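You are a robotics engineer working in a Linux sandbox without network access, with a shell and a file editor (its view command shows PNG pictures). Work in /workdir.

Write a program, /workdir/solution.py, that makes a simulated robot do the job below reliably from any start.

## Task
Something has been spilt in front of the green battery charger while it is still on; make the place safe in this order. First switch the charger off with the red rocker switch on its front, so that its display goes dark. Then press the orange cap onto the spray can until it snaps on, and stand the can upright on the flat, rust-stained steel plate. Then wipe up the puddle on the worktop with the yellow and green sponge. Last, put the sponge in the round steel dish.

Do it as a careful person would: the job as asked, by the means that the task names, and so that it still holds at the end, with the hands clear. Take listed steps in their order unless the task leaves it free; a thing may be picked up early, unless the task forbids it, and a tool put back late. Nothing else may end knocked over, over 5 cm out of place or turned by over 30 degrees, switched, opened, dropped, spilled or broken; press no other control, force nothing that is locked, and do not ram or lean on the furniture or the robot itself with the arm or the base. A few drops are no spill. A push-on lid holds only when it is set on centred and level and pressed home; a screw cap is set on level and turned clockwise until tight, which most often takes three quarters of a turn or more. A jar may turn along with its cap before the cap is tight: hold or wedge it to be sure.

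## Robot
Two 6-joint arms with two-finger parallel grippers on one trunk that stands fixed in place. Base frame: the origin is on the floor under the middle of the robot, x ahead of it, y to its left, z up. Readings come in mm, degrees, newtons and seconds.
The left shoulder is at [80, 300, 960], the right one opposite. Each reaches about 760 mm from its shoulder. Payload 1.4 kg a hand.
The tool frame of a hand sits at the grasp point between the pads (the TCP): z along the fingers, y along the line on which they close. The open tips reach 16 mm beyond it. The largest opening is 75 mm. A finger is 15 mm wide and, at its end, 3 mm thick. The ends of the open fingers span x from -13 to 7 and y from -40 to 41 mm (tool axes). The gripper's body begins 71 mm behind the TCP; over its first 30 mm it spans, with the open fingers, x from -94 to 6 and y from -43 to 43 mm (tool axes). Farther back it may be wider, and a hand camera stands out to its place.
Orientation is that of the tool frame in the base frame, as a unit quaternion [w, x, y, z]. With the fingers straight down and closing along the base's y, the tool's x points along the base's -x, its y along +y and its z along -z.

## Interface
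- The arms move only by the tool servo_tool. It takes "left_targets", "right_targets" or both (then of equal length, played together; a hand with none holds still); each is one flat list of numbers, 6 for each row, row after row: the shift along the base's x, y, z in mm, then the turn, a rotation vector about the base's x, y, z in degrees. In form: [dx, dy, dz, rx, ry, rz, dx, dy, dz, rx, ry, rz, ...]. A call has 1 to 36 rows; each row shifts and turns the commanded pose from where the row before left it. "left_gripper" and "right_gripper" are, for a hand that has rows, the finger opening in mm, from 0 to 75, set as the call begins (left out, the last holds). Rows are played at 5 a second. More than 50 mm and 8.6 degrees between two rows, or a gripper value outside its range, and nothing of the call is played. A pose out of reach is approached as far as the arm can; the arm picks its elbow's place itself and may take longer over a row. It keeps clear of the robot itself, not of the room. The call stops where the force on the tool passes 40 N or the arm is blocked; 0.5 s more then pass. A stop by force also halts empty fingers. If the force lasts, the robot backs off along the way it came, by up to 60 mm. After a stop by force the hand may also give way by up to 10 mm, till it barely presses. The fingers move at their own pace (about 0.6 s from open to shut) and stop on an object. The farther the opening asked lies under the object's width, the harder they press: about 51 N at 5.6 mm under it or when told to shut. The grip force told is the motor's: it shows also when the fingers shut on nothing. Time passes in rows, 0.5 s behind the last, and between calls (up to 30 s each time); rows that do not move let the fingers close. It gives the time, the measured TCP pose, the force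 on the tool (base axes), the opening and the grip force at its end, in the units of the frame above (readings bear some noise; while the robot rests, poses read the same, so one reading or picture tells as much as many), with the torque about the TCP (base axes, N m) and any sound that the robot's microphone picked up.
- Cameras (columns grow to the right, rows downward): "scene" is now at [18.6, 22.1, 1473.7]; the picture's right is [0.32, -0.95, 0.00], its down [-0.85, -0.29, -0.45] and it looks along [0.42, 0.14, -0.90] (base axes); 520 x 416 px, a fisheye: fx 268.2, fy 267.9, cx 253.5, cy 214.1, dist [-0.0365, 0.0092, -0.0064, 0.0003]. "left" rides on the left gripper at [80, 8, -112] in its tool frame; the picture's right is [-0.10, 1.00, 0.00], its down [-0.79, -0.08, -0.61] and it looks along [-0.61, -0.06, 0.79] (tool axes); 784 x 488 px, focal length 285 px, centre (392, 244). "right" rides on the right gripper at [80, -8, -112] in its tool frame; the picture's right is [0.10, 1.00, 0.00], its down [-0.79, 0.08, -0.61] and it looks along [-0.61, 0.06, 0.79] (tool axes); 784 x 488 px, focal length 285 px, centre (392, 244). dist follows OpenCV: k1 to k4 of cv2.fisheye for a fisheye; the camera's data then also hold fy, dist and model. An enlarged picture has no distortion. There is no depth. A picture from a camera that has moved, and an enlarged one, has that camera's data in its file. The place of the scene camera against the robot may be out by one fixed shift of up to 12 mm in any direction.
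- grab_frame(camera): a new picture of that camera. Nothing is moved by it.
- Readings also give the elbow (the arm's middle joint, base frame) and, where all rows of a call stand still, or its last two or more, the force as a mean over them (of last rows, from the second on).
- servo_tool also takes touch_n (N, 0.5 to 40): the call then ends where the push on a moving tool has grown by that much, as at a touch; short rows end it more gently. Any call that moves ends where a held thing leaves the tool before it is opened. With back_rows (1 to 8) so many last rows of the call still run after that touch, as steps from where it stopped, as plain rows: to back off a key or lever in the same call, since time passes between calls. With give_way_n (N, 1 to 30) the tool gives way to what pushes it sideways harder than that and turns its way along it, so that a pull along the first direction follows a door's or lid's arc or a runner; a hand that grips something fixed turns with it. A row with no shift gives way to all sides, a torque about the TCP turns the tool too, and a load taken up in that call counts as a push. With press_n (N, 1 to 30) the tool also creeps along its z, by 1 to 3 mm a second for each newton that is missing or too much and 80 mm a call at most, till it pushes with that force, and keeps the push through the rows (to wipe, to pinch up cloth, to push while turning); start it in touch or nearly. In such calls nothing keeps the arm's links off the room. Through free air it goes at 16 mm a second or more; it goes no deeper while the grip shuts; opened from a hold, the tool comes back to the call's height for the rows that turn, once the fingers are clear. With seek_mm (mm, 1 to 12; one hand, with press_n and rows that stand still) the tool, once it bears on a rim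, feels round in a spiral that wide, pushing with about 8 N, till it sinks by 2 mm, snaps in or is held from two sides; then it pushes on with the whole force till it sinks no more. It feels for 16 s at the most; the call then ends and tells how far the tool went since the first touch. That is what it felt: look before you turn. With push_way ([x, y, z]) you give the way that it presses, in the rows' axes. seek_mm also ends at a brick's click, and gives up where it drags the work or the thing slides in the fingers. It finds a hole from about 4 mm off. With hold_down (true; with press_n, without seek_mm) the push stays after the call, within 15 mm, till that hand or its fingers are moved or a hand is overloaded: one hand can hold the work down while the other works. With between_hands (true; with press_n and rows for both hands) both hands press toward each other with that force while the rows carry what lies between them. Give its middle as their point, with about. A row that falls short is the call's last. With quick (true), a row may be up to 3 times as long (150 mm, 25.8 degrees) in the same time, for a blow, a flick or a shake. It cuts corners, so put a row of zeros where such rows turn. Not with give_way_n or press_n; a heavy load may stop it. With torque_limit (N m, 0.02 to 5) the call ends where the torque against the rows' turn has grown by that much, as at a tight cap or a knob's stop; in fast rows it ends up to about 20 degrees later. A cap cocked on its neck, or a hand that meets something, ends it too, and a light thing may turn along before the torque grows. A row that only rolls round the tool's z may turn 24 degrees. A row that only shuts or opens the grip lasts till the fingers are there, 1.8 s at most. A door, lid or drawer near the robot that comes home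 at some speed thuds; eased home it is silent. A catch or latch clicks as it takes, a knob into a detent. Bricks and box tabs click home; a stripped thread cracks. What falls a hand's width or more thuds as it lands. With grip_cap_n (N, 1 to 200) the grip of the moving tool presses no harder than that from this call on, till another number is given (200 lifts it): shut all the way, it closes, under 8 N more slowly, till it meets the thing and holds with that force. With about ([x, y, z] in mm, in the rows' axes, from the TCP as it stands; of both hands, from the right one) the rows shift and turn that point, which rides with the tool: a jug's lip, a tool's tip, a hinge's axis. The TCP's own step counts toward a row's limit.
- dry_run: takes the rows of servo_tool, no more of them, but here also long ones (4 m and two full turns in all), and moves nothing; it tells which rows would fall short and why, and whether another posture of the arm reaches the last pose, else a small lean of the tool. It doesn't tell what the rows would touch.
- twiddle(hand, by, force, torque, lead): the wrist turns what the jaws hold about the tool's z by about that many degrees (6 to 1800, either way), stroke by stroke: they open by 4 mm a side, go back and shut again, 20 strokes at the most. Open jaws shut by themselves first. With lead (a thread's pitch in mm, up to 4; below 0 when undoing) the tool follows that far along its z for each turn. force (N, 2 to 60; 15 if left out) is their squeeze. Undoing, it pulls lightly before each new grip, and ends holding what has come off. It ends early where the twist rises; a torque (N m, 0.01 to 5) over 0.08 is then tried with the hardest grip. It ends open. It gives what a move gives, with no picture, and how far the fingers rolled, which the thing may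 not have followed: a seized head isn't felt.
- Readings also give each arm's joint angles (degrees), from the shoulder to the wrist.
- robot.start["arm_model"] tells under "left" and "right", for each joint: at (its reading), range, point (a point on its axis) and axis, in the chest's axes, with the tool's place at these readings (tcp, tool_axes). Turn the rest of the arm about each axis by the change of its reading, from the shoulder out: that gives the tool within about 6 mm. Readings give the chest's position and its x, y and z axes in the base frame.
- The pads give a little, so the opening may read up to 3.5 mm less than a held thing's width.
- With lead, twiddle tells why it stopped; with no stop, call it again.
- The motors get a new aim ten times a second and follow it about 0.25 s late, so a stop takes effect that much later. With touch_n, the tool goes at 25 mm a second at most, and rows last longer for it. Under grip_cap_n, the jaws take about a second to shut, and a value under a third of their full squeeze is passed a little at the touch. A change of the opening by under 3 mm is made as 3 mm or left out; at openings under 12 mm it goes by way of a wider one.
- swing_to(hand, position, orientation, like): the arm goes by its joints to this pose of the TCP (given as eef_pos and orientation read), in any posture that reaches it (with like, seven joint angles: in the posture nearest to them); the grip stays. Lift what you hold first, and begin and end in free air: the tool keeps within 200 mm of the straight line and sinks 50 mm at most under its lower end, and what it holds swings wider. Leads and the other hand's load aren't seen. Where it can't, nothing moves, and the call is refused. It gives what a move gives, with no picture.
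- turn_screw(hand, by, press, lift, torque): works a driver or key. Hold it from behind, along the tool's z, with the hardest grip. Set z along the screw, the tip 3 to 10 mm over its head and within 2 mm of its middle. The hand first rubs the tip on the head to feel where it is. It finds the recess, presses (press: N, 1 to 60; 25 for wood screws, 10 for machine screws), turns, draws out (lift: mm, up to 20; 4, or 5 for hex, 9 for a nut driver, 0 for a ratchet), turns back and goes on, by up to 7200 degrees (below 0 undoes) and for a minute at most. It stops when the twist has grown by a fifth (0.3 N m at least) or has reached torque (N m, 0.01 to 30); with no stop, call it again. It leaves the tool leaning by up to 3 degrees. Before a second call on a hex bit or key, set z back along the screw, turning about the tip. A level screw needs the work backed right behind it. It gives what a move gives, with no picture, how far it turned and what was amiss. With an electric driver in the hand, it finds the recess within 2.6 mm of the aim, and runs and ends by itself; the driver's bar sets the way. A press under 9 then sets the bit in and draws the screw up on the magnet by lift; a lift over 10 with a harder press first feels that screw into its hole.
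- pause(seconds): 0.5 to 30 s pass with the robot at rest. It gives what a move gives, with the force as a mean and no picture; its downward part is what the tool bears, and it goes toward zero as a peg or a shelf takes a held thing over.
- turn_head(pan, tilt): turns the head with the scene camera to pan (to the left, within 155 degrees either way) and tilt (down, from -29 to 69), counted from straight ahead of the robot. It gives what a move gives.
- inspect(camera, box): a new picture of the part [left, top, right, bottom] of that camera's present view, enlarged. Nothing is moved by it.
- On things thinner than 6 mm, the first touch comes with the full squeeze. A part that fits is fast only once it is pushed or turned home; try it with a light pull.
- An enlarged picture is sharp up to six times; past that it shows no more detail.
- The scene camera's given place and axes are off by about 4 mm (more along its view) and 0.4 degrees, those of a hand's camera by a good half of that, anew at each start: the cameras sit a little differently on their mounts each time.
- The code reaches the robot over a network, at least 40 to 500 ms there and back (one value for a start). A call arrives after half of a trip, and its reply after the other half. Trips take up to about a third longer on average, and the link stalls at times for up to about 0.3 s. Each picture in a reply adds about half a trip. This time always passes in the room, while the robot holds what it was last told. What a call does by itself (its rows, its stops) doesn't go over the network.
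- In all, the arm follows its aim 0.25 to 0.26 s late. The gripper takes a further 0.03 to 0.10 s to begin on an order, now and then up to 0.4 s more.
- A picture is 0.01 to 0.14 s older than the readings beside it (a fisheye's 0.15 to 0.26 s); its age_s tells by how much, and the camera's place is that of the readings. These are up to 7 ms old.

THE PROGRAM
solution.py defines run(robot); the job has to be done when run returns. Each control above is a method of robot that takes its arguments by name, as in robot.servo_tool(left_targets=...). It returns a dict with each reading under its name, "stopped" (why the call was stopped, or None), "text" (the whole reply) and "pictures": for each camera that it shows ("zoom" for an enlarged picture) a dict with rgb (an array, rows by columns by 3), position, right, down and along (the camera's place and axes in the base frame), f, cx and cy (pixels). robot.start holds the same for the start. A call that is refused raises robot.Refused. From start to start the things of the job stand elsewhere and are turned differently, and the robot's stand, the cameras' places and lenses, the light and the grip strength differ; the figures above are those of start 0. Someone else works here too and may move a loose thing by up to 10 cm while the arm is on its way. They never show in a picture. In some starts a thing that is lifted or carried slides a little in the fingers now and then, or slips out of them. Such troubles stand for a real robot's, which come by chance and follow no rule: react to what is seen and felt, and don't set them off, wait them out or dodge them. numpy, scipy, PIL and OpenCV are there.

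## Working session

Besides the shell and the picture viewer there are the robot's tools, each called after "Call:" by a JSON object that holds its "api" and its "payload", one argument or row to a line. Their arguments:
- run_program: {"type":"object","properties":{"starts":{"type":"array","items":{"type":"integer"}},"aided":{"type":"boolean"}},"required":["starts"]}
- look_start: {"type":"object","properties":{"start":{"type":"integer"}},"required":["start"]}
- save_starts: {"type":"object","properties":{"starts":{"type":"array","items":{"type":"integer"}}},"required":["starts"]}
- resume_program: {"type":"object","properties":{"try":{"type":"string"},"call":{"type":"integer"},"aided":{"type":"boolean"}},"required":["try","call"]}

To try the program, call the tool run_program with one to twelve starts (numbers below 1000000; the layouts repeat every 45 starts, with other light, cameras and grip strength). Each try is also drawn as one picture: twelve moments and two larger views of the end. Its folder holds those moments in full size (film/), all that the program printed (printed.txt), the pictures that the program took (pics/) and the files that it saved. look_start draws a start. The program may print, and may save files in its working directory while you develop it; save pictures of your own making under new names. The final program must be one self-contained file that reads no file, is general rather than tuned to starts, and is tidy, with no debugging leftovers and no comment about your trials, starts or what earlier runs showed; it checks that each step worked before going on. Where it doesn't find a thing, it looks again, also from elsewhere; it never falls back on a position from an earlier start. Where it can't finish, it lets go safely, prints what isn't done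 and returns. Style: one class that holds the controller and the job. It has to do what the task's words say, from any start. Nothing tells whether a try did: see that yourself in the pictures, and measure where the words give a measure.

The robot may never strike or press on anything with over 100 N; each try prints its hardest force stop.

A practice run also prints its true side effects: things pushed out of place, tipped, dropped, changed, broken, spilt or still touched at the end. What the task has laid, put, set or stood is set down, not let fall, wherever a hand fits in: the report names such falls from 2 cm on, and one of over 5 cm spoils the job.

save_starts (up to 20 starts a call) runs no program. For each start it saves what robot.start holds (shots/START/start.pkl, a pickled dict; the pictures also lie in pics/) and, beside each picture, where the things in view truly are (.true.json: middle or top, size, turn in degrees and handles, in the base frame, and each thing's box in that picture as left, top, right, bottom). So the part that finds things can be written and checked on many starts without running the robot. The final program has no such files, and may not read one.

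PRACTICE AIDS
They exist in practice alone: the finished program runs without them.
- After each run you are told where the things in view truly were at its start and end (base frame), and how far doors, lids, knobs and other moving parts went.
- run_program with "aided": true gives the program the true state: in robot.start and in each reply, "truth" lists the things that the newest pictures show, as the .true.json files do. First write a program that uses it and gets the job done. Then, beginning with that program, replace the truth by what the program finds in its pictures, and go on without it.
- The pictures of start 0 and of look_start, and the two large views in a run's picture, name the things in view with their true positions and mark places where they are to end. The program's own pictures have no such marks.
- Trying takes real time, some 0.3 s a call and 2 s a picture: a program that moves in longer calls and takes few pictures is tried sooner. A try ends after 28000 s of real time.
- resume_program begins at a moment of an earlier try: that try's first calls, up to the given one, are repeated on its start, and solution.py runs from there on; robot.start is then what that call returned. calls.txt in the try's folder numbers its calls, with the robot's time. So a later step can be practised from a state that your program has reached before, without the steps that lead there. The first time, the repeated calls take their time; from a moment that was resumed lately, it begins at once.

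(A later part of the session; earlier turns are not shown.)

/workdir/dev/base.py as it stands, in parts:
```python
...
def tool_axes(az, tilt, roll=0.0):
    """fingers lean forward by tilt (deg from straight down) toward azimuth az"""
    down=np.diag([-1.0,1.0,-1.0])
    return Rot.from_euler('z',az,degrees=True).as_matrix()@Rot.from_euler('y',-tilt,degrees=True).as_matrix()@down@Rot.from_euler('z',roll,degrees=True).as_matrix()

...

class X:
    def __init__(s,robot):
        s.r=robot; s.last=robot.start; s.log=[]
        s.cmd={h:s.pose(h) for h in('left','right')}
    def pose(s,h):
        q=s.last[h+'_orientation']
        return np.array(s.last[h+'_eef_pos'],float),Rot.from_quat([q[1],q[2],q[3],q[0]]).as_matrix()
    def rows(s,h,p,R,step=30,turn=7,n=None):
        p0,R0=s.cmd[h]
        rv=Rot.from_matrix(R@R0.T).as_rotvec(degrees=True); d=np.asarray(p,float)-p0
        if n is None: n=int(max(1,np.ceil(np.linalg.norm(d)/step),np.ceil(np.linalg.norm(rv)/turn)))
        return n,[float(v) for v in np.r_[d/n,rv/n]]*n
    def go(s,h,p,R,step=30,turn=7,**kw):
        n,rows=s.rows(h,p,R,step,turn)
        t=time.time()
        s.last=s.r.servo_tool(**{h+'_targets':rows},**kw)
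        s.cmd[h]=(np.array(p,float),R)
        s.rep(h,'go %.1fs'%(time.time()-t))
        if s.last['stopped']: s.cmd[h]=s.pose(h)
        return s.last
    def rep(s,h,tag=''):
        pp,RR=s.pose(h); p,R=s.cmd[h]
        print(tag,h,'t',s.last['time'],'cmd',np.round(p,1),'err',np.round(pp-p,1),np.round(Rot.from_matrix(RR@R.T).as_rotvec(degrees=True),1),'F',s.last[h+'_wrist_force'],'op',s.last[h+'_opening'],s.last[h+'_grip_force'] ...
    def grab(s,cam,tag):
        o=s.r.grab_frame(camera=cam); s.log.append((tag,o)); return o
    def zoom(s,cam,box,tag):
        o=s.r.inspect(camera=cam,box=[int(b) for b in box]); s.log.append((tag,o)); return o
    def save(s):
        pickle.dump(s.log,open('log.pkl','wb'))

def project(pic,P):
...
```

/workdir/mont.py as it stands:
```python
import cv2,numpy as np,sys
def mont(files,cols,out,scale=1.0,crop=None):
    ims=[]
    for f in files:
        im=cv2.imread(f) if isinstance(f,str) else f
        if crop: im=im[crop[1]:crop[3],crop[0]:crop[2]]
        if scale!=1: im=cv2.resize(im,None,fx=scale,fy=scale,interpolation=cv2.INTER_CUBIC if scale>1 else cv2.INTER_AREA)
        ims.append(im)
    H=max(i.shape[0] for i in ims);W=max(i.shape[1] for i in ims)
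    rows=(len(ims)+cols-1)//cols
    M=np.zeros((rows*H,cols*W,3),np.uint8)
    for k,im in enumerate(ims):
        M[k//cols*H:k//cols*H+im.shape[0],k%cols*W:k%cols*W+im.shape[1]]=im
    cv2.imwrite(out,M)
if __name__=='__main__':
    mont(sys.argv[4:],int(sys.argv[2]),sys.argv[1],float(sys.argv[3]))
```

```bash
cd /workdir; ls runs/006_start0 runs/006_start0/pics | tr '\n' ' '; P=runs/006_start0/pics; python3 mont.py v/m1.png 2 1 $P/009_left.png $P/011_left.png $P/018_left.png $P/021_zoom.png $P/015_zoom.png $P/020_zoom.png
```

```text
runs/006_start0: calls.txt film film.png log.pkl pics printed.txt solution.py  runs/006_start0/pics: 000_left.json 000_left.png 000_right.json 000_right.png 000_scene.json 000_scene.png 007_scene.json 007_scene.png 009_left.json 009_left.png 011_left.json 011_left.png 014_right.json 014_right.png 015_scene.json 015_scene.png 016_zoom.json 016_zoom.png 019_left.json 019_left.png 020_right.json 020_right.png 021_zoom.json 021_zoom.png 022_zoom.json 022_zoom.png [ WARN:0@0.028] global loadsave.cpp:275 findDecoder imread_('runs/006_start0/pics/018_left.png'): can't open/read file: check file path/integrity
[ WARN:0@0.039] global loadsave.cpp:275 findDecoder imread_('runs/006_start0/pics/015_zoom.png'): can't open/read file: check file path/integrity
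[ WARN:0@0.039] global loadsave.cpp:275 findDecoder imread_('runs/006_start0/pics/020_zoom.png'): can't open/read file: check file path/integrity
Traceback (most recent call last):
  File "/workdir/mont.py", line 16, in <module>
    mont(sys.argv[4:],int(sys.argv[2]),sys.argv[1],float(sys.argv[3]))
    ~~~~^^^^^^^^^^^^^^^^^^^^^^^^^^^^^^^^^^^^^^^^^^^^^^^^^^^^^^^^^^^^^^
  File "/workdir/mont.py", line 9, in mont
    H=max(i.shape[0] for i in ims);W=max(i.shape[1] for i in ims)
  File "/workdir/mont.py", line 9, in <genexpr>
    H=max(i.shape[0] for i in ims);W=max(i.shape[1] for i in ims)
          ^^^^^^^
AttributeError: 'NoneType' object has no attribute 'shape'
```

View /workdir/v/m1.png

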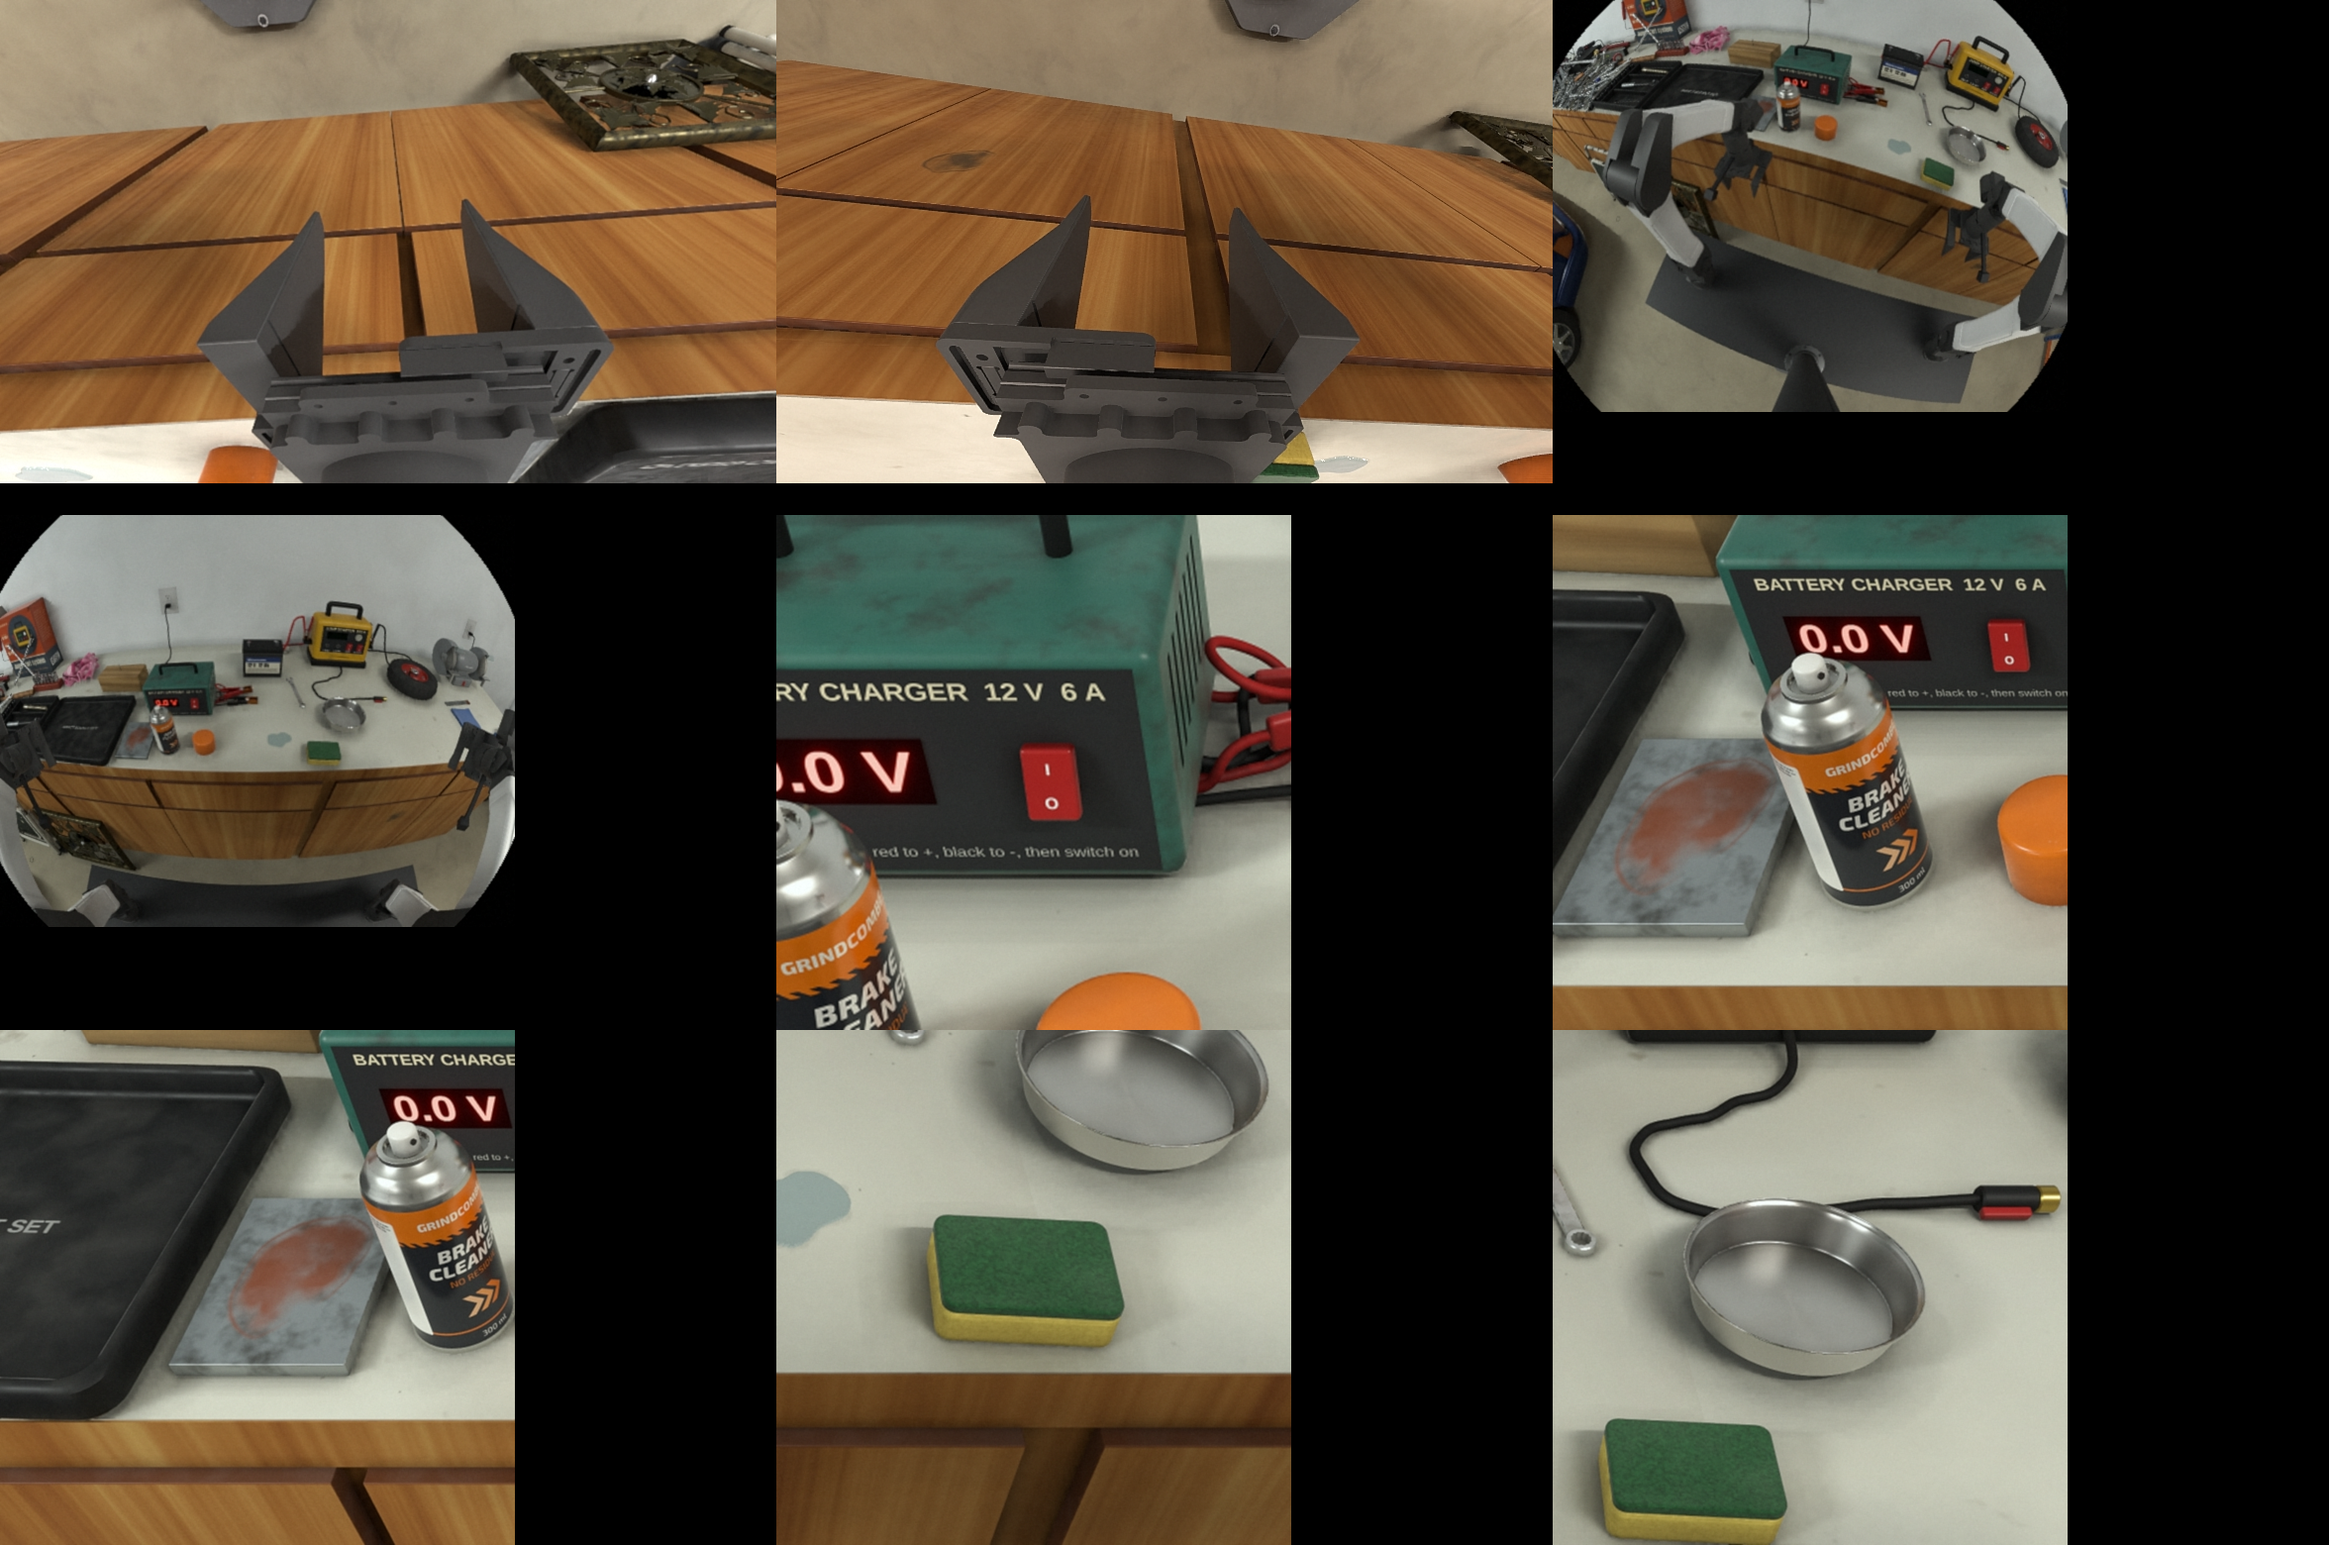

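```bash
cd /workdir; P=runs/006_start0/pics; rm v/m1.png; python3 mont.py v/m1.png 2 1 $P/009_left.png $P/011_left.png $P/019_left.png $P/022_zoom.png $P/016_zoom.png $P/021_zoom.png
```

```text
(no output)
```

View /workdir/v/m1.png

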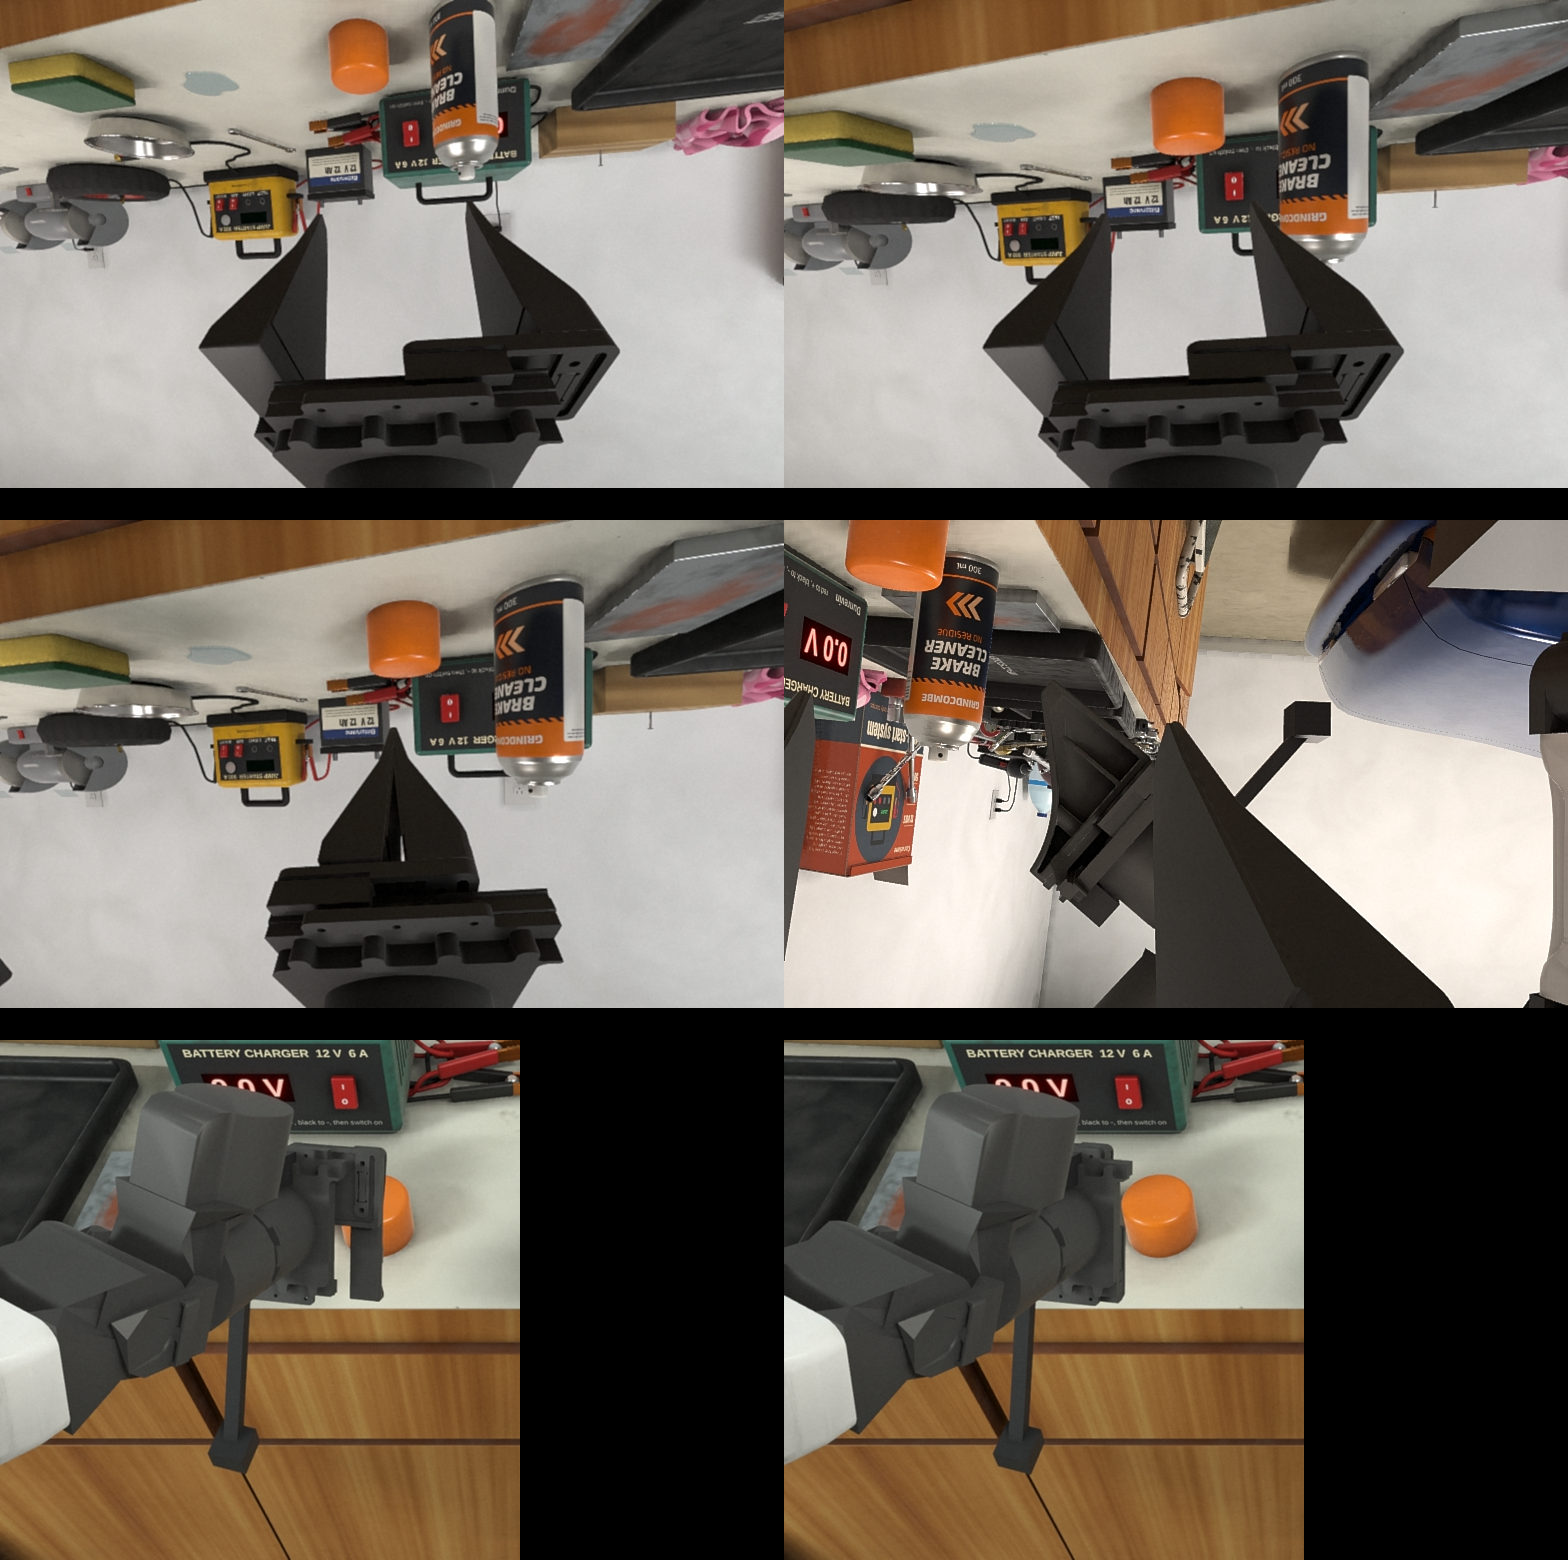

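```bash
cd /workdir; cat > dev/e2.py <<'E'
def run(robot):
    x=X(robot)
    T={t['name']:t for t in robot.start['truth']}
    sw=np.array(T['charger switch']['centre']); lid=np.array(T['lid']['centre']);can=np.array(T['brake cleaner can']['centre']);sp=np.array(T['sponge']['centre'])
    for h,sd in(('left',1),('right',-1)):
        x.go(h,[270,300*sd,1000],tool_axes(0,10))
        x.go(h,[300,480*sd,1120],tool_axes(35*sd,55))
    x.last=robot.turn_head(pan=0,tilt=45)
    o=x.grab('scene','scene'); pic=o['pictures']['scene']
    for y in(330,50,-300):
        u,v=project(pic,[600,y,940]); x.zoom('scene',[u-70,v-56,u+70,v+56],'tile')
    x.go('left',[380,can[1],1120],tool_axes(0,55))
    x.grab('left','l0')
    x.go('left',[can[0]-70,can[1],1045],tool_axes(0,55))
    o=x.grab('left','l1'); u,v=project(o['pictures']['left'],can+[0,0,45]); x.zoom('left',[u-110,v-90,u+110,v+90],'cantop')
    x.go('left',[can[0]-70,can[1],985],tool_axes(0,55))
    o=x.grab('left','l2')
    x.go('left',[can[0]-90,can[1],1000],tool_axes(0,55))
    x.go('left',[lid[0]-110,lid[1]-20,1000],tool_axes(15,55))
    o=x.grab('left','l3'); u,v=project(o['pictures']['left'],sw); x.zoom('left',[u-60,v-60,u+60,v+60],'sw')
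    x.go('left',[lid[0]-70,lid[1]-20,950],tool_axes(15,55))
    o=x.grab('left','l4'); u,v=project(o['pictures']['left'],lid); x.zoom('left',[u-90,v-70,u+90,v+70],'cap')
    x.go('left',[lid[0]-120,lid[1]-20,1050],tool_axes(15,55))
    x.go('left',[300,480,1120],tool_axes(35,55))
    x.go('right',[sp[0]-100,sp[1],1050],tool_axes(10,50))
    x.grab('right','r0')
    x.go('right',[sp[0]-60,sp[1],990],tool_axes(10,50))
    x.grab('right','r1')
    x.save()
E
sed -i 's/^        print(tag,h/        if VERB: print(tag,h/; s/^class X:/VERB=False\nclass X:/' dev/base.py; cat dev/base.py dev/e2.py > solution.py
```

```text
(no output)
```

Call:
{"api": "run_program", "payload": {
  "starts": [0,2,6],
  "aided": true
}}

```text
start 0: the program ran to its end; ended at 29 s after 29 calls; force stops 0; side effects: sponge was laid on the spill, not wiped over it; picture: runs/007_start0/film.png
truly, at the start (base frame, mm): charger switch middle [669.0, 180.0, 979.0], turned to 12.0 degrees (shut -12.0, open 12.0); brake cleaner can middle [546.0, 249.0, 991.0], turned -34.0 degrees; steel plate middle [570.0, 365.0, 916.0], turned 0.0 degrees; sponge middle [512.0, -203.0, 926.0]; steel parts dish middle [664.0, -301.0, 931.0], turned -100.0 degrees; lid middle [550.0, 140.0, 933.0], turned -90.0 degrees; eighth drawer middle [660.0, -505.0, 757.0], slid to 0.0 (shut 0.0, open 420.0)
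truly, at the end (base frame, mm): charger switch middle [669.0, 180.0, 979.0], turned to 12.0 degrees (shut -12.0, open 12.0); brake cleaner can middle [546.0, 249.0, 991.0], turned -34.0 degrees; steel plate middle [570.0, 365.0, 916.0], turned 0.0 degrees; sponge middle [512.0, -203.0, 926.0]; steel parts dish middle [664.0, -301.0, 931.0], turned -100.0 degrees; lid middle [550.0, 140.0, 933.0], turned -90.0 degrees; 13 mm wrench middle [816.0, -160.0, 914.0], turned 10.0 degrees; black charger clamp middle [755.0, 33.0, 919.0], turned 180.0 degrees; seventh drawer middle [660.0, 49.0, 757.0], slid to 0.0 (shut 0.0, open 420.0); socket case lid middle [621.0, 634.0, 920.0], turned to -0.0 degrees (shut 180.0, open 0.0); air hose middle [841.0, -325.0, 916.0]; red charger clamp middle [785.0, 52.0, 937.0], turned -167.0 degrees; eighth drawer middle [660.0, -505.0, 757.0], slid to 0.0 (shut 0.0, open 420.0); air chuck middle [775.0, -492.0, 919.0], turned -180.0 degrees
truly, parts that move: charger switch turns from -12 (shut) to 12 (open) degrees: 12 at the start, 12 to 12 on the way, 12 at the end; eighth drawer slides from 0 (shut) to 420 (open) mm: 0 at the start, 0 to 0 on the way, 0 at the end; socket case lid turns from 180 (shut) to 0 (open) degrees: -0 at the start, -0 to -0 on the way, -0 at the end; seventh drawer slides from 0 (shut) to 420 (open) mm: 0 at the start, 0 to 0 on the way, 0 at the end; sixth drawer slides from 0 (shut) to 420 (open) mm: 0 at the start, 0 to 0 on the way, 0 at the end

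start 2: the program ran to its end; ended at 34 s after 29 calls; force stops 0; side effects: sponge was laid on the spill, not wiped over it; picture: runs/007_start2/film.png
truly, at the start (base frame, mm): charger switch middle [719.0, 180.0, 979.0], turned to 12.0 degrees (shut -12.0, open 12.0); brake cleaner can middle [656.0, 230.0, 991.0], turned -66.0 degrees; steel plate middle [620.0, 365.0, 916.0], turned 0.0 degrees; sponge middle [565.0, -226.0, 926.0]; steel parts dish middle [642.0, -363.0, 931.0], turned 170.0 degrees; lid middle [600.0, 140.0, 933.0], turned -90.0 degrees; eighth drawer middle [710.0, -505.0, 757.0], slid to 0.0 (shut 0.0, open 420.0); battery charger middle [800.0, 240.0, 997.0], turned -90.0 degrees; seventh drawer middle [710.0, 49.0, 757.0], slid to 0.0 (shut 0.0, open 420.0); socket case lid middle [671.0, 634.0, 920.0], turned to -0.0 degrees (shut 180.0, open 0.0); sixth drawer middle [710.0, 580.0, 757.0], slid to 0.0 (shut 0.0, open 420.0); red charger lead middle [817.0, 187.0, 921.0]; black charger lead middle [830.0, 236.0, 915.0]
truly, at the end (base frame, mm): charger switch middle [719.0, 180.0, 979.0], turned to 12.0 degrees (shut -12.0, open 12.0); brake cleaner can middle [656.0, 230.0, 991.0], turned -66.0 degrees; steel plate middle [620.0, 365.0, 916.0], turned 0.0 degrees; sponge middle [565.0, -226.0, 926.0]; steel parts dish middle [642.0, -363.0, 931.0], turned 170.0 degrees; 13 mm wrench middle [866.0, -160.0, 914.0], turned 10.0 degrees; lid middle [600.0, 140.0, 933.0], turned -90.0 degrees; black charger clamp middle [805.0, 33.0, 919.0], turned 180.0 degrees; air hose middle [891.0, -325.0, 916.0]; seventh drawer middle [710.0, 49.0, 757.0], slid to 0.0 (shut 0.0, open 420.0); eighth drawer middle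 [710.0, -505.0, 757.0], slid to 0.0 (shut 0.0, open 420.0); air chuck middle [825.0, -492.0, 919.0], turned -180.0 degrees; red charger clamp middle [835.0, 52.0, 937.0], turned -167.0 degrees
truly, parts that move: charger switch turns from -12 (shut) to 12 (open) degrees: 12 at the start, 12 to 12 on the way, 12 at the end; eighth drawer slides from 0 (shut) to 420 (open) mm: 0 at the start, 0 to 0 on the way, 0 at the end; seventh drawer slides from 0 (shut) to 420 (open) mm: 0 at the start, 0 to 0 on the way, 0 at the end; socket case lid turns from 180 (shut) to 0 (open) degrees: -0 at the start, -0 to -0 on the way, -0 at the end; sixth drawer slides from 0 (shut) to 420 (open) mm: 0 at the start, 0 to 0 on the way, 0 at the end

start 6: the program ran to its end; ended at 39 s after 29 calls; force stops 0; side effects: sponge was laid on the spill, not wiped over it; picture: runs/007_start6/film.png
truly, at the start (base frame, mm): charger switch middle [669.0, 130.0, 979.0], turned to 12.0 degrees (shut -12.0, open 12.0); brake cleaner can middle [501.0, 175.0, 991.0], turned 179.0 degrees; steel plate middle [570.0, 315.0, 916.0], turned 0.0 degrees; sponge middle [574.0, -253.0, 926.0]; steel parts dish middle [576.0, -410.0, 931.0], turned 171.0 degrees; lid middle [550.0, 90.0, 933.0], turned -90.0 degrees; socket case lid middle [621.0, 584.0, 920.0], turned to -0.0 degrees (shut 180.0, open 0.0); sixth drawer middle [660.0, 530.0, 757.0], slid to 0.0 (shut 0.0, open 420.0); battery charger middle [750.0, 190.0, 997.0], turned -90.0 degrees; eighth drawer middle [660.0, -555.0, 757.0], slid to 0.0 (shut 0.0, open 420.0); black charger lead middle [780.0, 186.0, 915.0]; red charger lead middle [767.0, 137.0, 921.0]; seventh drawer middle [660.0, -1.0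, 757.0], slid to 0.0 (shut 0.0, open 420.0); 13 mm wrench middle [816.0, -210.0, 914.0], turned 10.0 degrees; air chuck middle [775.0, -542.0, 919.0], turned -180.0 degrees
truly, at the end (base frame, mm): charger switch middle [669.0, 130.0, 979.0], turned to 12.0 degrees (shut -12.0, open 12.0); brake cleaner can middle [501.0, 175.0, 991.0], turned 179.0 degrees; steel plate middle [570.0, 315.0, 916.0], turned 0.0 degrees; sponge middle [574.0, -253.0, 926.0]; steel parts dish middle [576.0, -410.0, 931.0], turned 171.0 degrees; 13 mm wrench middle [816.0, -210.0, 914.0], turned 10.0 degrees; lid middle [550.0, 90.0, 933.0], turned -90.0 degrees; black charger clamp middle [755.0, -17.0, 919.0], turned 180.0 degrees; air hose middle [841.0, -375.0, 916.0]; seventh drawer middle [660.0, -1.0, 757.0], slid to 0.0 (shut 0.0, open 420.0); red charger clamp middle [785.0, 2.0, 937.0], turned -167.0 degrees; socket case lid middle [621.0, 584.0, 920.0], turned to -0.0 degrees (shut 180.0, open 0.0); air chuck middle [775.0, -542.0, 919.0], turned -180.0 degrees; eighth drawer middle [660.0, -555.0, 757.0], slid to 0.0 (shut 0.0, open 420.0)
truly, parts that move: charger switch turns from -12 (shut) to 12 (open) degrees: 12 at the start, 12 to 12 on the way, 12 at the end; socket case lid turns from 180 (shut) to 0 (open) degrees: -0 at the start, -0 to -0 on the way, -0 at the end; sixth drawer slides from 0 (shut) to 420 (open) mm: 0 at the start, 0 to 0 on the way, 0 at the end; eighth drawer slides from 0 (shut) to 420 (open) mm: 0 at the start, 0 to 0 on the way, 0 at the end; seventh drawer slides from 0 (shut) to 420 (open) mm: 0 at the start, 0 to 0 on the way, 0 at the end
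```

```bash
cd /workdir; cat > dev/an1.py <<'E'
import sys,json; sys.path.insert(0,'dev'); sys.path.insert(0,'.')
from base import *; from mont import mont
def truth(i): return {t['name']:t for t in json.load(open(f'shots/{i%45}/pics/000_scene.true.json'))['things']}
def ring(c,r,z): 
    a=np.linspace(0,6.283,60); return np.c_[c[0]+r*np.cos(a),c[1]+r*np.sin(a),z+0*a]
if __name__=='__main__':
  ims=[]
  for i,tags in((0,['cantop','sw','cap','l2']),(2,['cantop','l4'])):
    L=dict(pickle.load(open(f'runs/007_start{i}/log.pkl','rb'))); T=truth(i)
    for t in tags:
        pic=list(L[t]['pictures'].values())[0]; im=pic['rgb'][...,::-1].copy()
        if t[0]=='l':
          for n,zs in(('lid',(910,955)),('brake cleaner can',(910,1035))):
            for z in zs:
                cv2.polylines(im,[project(pic,ring(T[n]['centre'],33,z)).astype(np.int32)],True,(0,255,0))
          cv2.circle(im,tuple(project(pic,T['charger switch']['centre']).astype(int)),3,(0,255,0))
        ims.append(im[::-1,::-1].copy())
  mont(ims,2,'v/m1.png')
E
python3 dev/an1.py
```

```text
(no output)
```

View /workdir/v/m1.png

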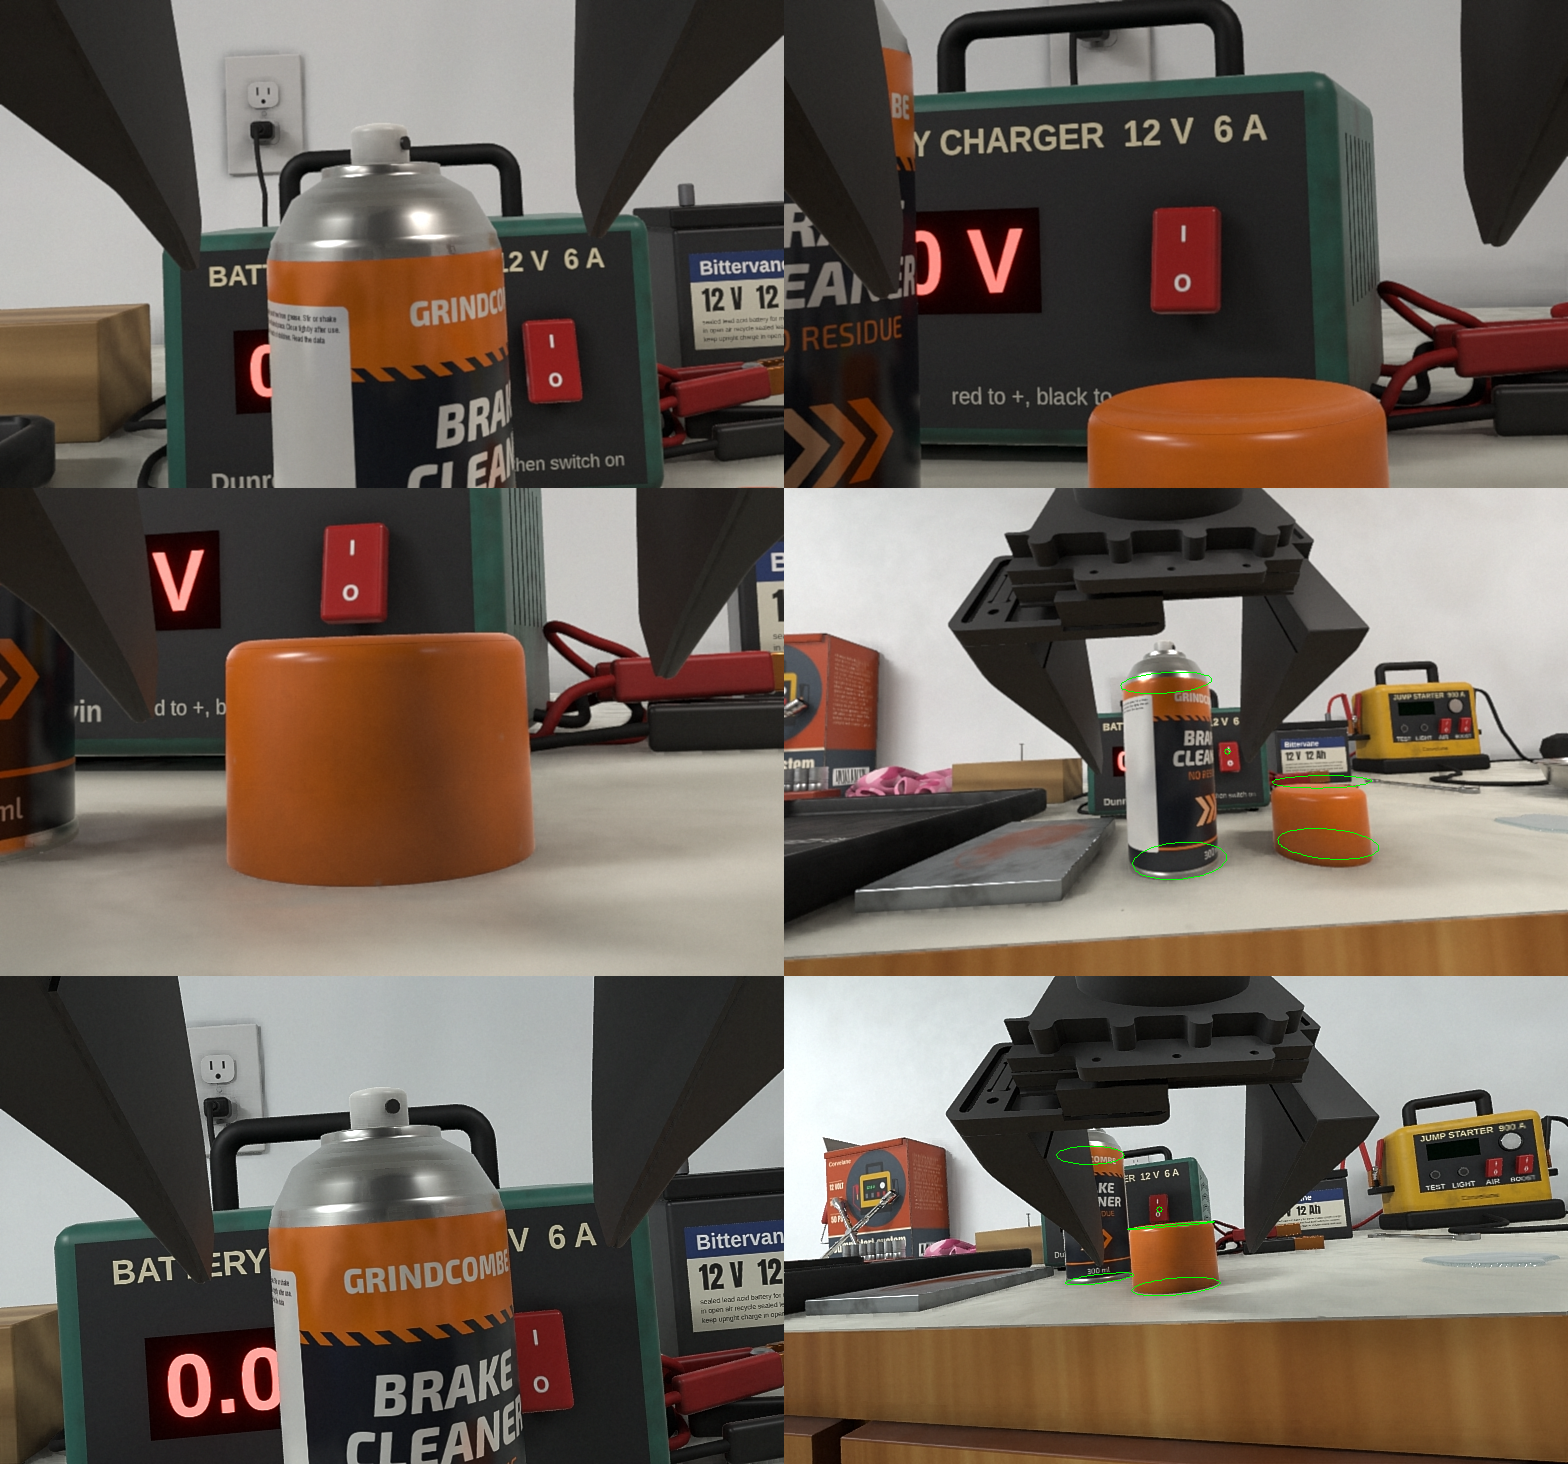

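```bash
cd /workdir; cat > dev/an2.py <<'E'
import sys,json; sys.path.insert(0,'dev'); sys.path.insert(0,'.')
from base import *; from mont import mont
np.set_printoptions(precision=2,suppress=True,linewidth=160)
ims=[]
for h in('left','right'):
  A=[]
  for i in range(60):
    s=pickle.load(open(f'shots/{i}/start.pkl','rb')); pic=s['pictures'][h]
    q=s[h+'_orientation'];R=Rot.from_quat([q[1],q[2],q[3],q[0]]).as_matrix();p=np.array(s[h+'_eef_pos'])
    cam=R.T@(pic['position']-p); al=R.T@pic['along']; rt=R.T@pic['right']
    im=pic['rgb'].astype(float); sat=(im.max(2)-im.min(2))/(im.max(2)+1)
    m=((sat<0.3)&(im.max(2)<130)).astype(np.uint8); m[:170]=0; m[260:]=0
    m=cv2.morphologyEx(m,cv2.MORPH_OPEN,np.ones((2,2),np.uint8))
    n,lab=cv2.connectedComponents(m)
    row=[]
    for sy in(-1,1):
        u,v=project(pic,p+R@[3,39*sy,-5]).astype(int); k=lab[v+5,u+3*sy]
        vs,us=np.nonzero(lab==k); j=vs<=vs.min()+1; tip=np.array([us[j].mean(),vs.min()])
        row+=list(tip-project(pic,p+R@[0,39*sy,16])) if k else [np.nan]*2
    A.append(np.r_[cam,al,rt,pic['f'],row])
    if i<6: ims.append(pic['rgb'][180:260,280:500,::-1])
  A=np.array(A); print(h,np.nanmedian(A,0)); print(1.48*np.nanmedian(abs(A-np.nanmedian(A,0)),0)); print(A[:6,9:])
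mont(ims,3,'v/m1.png',2)
s=[pickle.load(open(f'shots/{i}/start.pkl','rb'))['pictures']['scene'] for i in range(6)]
print([(p['f'],p['cx'],p['cy']) for p in s])
E
python3 dev/an2.py
```

```text
left [  79.32    7.61 -113.05   -0.61   -0.06    0.79   -0.1     1.     -0.    284.7    -3.23   -5.29    2.25   -5.56]
[0.6  0.87 0.23 0.   0.   0.   0.   0.   0.   0.   3.26 3.24 4.06 3.25]
[[284.7    1.57  -3.92    nan    nan]
 [284.7   -5.43  -4.6   -0.81  -5.52]
 [284.7   -5.7   -7.88   1.3   -8.68]
 [284.7    4.21  -4.62   8.8   -6.22]
 [284.7   -4.91  -2.61   2.13  -3.07]
 [284.7   -2.4   -1.5    1.96  -0.01]]
right [  79.49   -7.85 -111.97   -0.61    0.06    0.79    0.1     1.      0.    284.7    -2.16   -7.7     4.17   -7.11]
[0.36 0.45 0.15 0.   0.   0.   0.   0.   0.   0.   3.73 3.83 3.4  3.49]
[[284.7   -3.19  -8.71   1.99  -9.16]
 [284.7   -7.84  -9.9   -1.3   -9.51]
 [284.7   -5.62  -4.79   0.08  -3.95]
 [284.7   -3.36  -3.69   0.22  -2.84]
 [284.7    3.12  -6.52   6.14  -7.94]
 [284.7   -1.15  -1.47   4.66  -0.93]]
[(268.2, 253.5, 214.1), (268.2, 253.5, 214.1), (268.2, 253.5, 214.1), (268.2, 253.5, 214.1), (268.2, 253.5, 214.1), (268.2, 253.5, 214.1)]
```

View /workdir/v/m1.png

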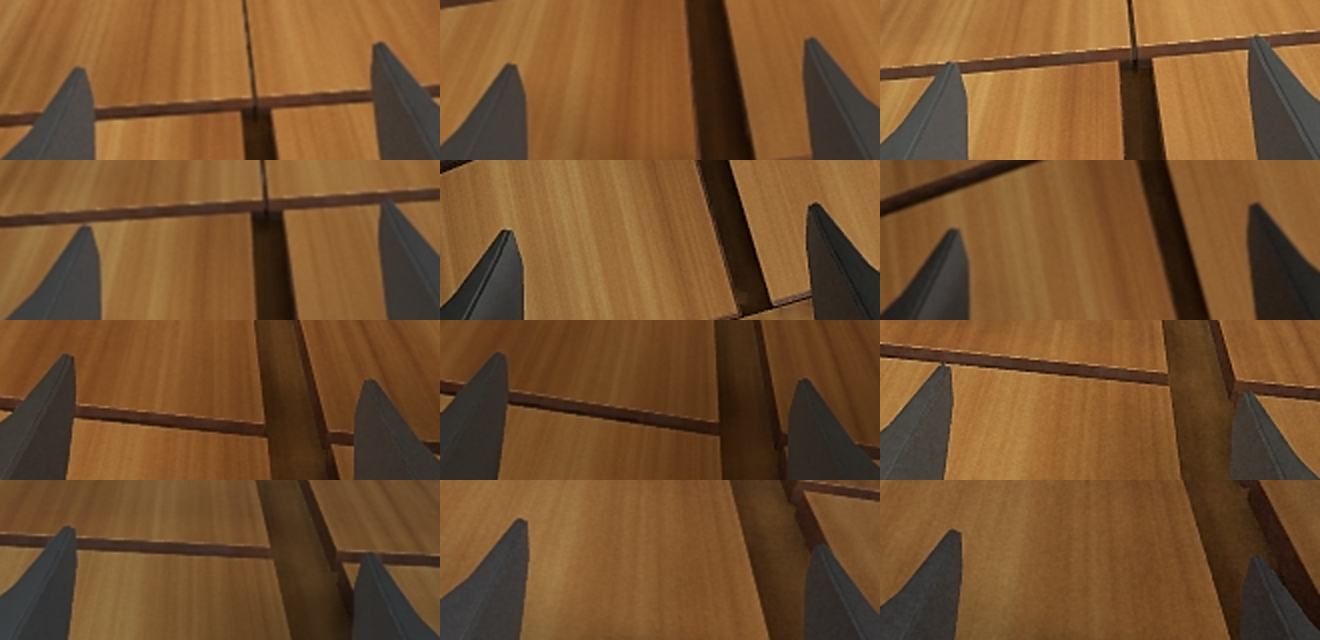

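```bash
cd /workdir; cat > dev/an3.py <<'E'
import sys,json; sys.path.insert(0,'dev'); sys.path.insert(0,'.')
from an1 import *
np.set_printoptions(precision=2,suppress=True,linewidth=160)
D={}
def hsv(c): return cv2.cvtColor(np.float32(c/255)[None,None],cv2.COLOR_RGB2HSV)[0,0]
for i in range(60):
    s=pickle.load(open(f'shots/{i}/start.pkl','rb')); pic=s['pictures']['scene'];T=truth(i); im=cv2.blur(pic['rgb'],(3,3)).astype(float)
    l=np.array(T['lid']['centre']); sw=np.array(T['charger switch']['centre'])
    for n,P in(('captop',l+[0,0,22]),('capside',l+[-33,0,0]),('table',l+[0,-110,-23]),('puddle',l+[20,-190,-23]),('green',np.array(T['sponge']['centre'])+[0,0,16]),('switch',sw),('teal',sw+[30,40,60]),('wood',l+[-100,-100,-40])):
        u,v=np.round(project(pic,P)).astype(int); c=im[v,u]; h=hsv(c); h[0]=(h[0]+60)%360-60
        D.setdefault(n,[]).append(np.r_[h,c[0]/c[1],c[2]/c[1]])
for n,A in D.items(): print(n,*np.percentile(A,[3,50,97],axis=0))
for i in (0,2,6):
  L=pickle.load(open(f'runs/007_start{i}/log.pkl','rb'))
  print([ (t,np.percentile(list(o['pictures'].values())[0]['rgb'].reshape(-1,3),85,axis=0).astype(int).tolist()) for t,o in L if t in('l0','l1','l2','cantop','r0','tile')])
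print(L[5][1].keys(), L[5][1]['taken'], L[5][1]['text'])
E
python3 dev/an3.py
```

```text
captop [21.56  0.75  0.49  1.84  0.37] [22.57  0.79  0.57  1.97  0.42] [24.3   0.81  0.72  2.07  0.47]
capside [21.66  0.5   0.35  1.46  0.33] [22.92  0.8   0.44  1.96  0.39] [24.65  0.83  0.56  2.09  0.72]
table [30.92  0.04  0.47  0.96  0.89] [48.92  0.09  0.55  1.02  0.93] [114.6    0.15   0.65   1.06   0.97]
puddle [41.88  0.03  0.4   0.9   0.91] [132.     0.07   0.5    0.95   0.96] [185.45   0.12   0.6    1.04   1.01]
green [115.13   0.29   0.18   0.57   0.65] [130.45   0.38   0.24   0.62   0.69] [140.73   0.43   0.31   0.74   0.76]
switch [-0.18  0.54  0.19  2.16  0.9 ] [0.98 0.69 0.43 3.08 0.96] [3.1  0.77 0.58 4.17 1.01]
teal [153.95   0.28   0.26   0.6    0.86] [164.44   0.35   0.29   0.65   0.91] [173.15   0.4    0.35   0.72   0.95]
wood [24.3   0.63  0.24  1.44  0.43] [29.52  0.69  0.33  1.54  0.48] [31.68  0.73  0.41  1.69  0.57]
[('tile', [179, 171, 159]), ('tile', [168, 168, 153]), ('tile', [155, 157, 143]), ('l0', [254, 252, 248]), ('l1', [204, 202, 199]), ('cantop', [184, 183, 180]), ('l2', [215, 212, 209]), ('r0', [234, 221, 208])]
[('tile', [183, 153, 147]), ('tile', [181, 176, 163]), ('tile', [158, 154, 143]), ('l0', [227, 233, 233]), ('l1', [208, 209, 208]), ('cantop', [178, 182, 181]), ('l2', [211, 216, 216]), ('r0', [234, 232, 218])]
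[('tile', [189, 176, 169]), ('tile', [182, 178, 165]), ('tile', [167, 163, 152]), ('l0', [241, 241, 244]), ('l1', [201, 201, 203]), ('cantop', [218, 218, 220]), ('l2', [217, 215, 218]), ('r0', [194, 199, 204])]
dict_keys(['stopped', 'text', 'taken', 'truth', 'pictures'])  taken
```

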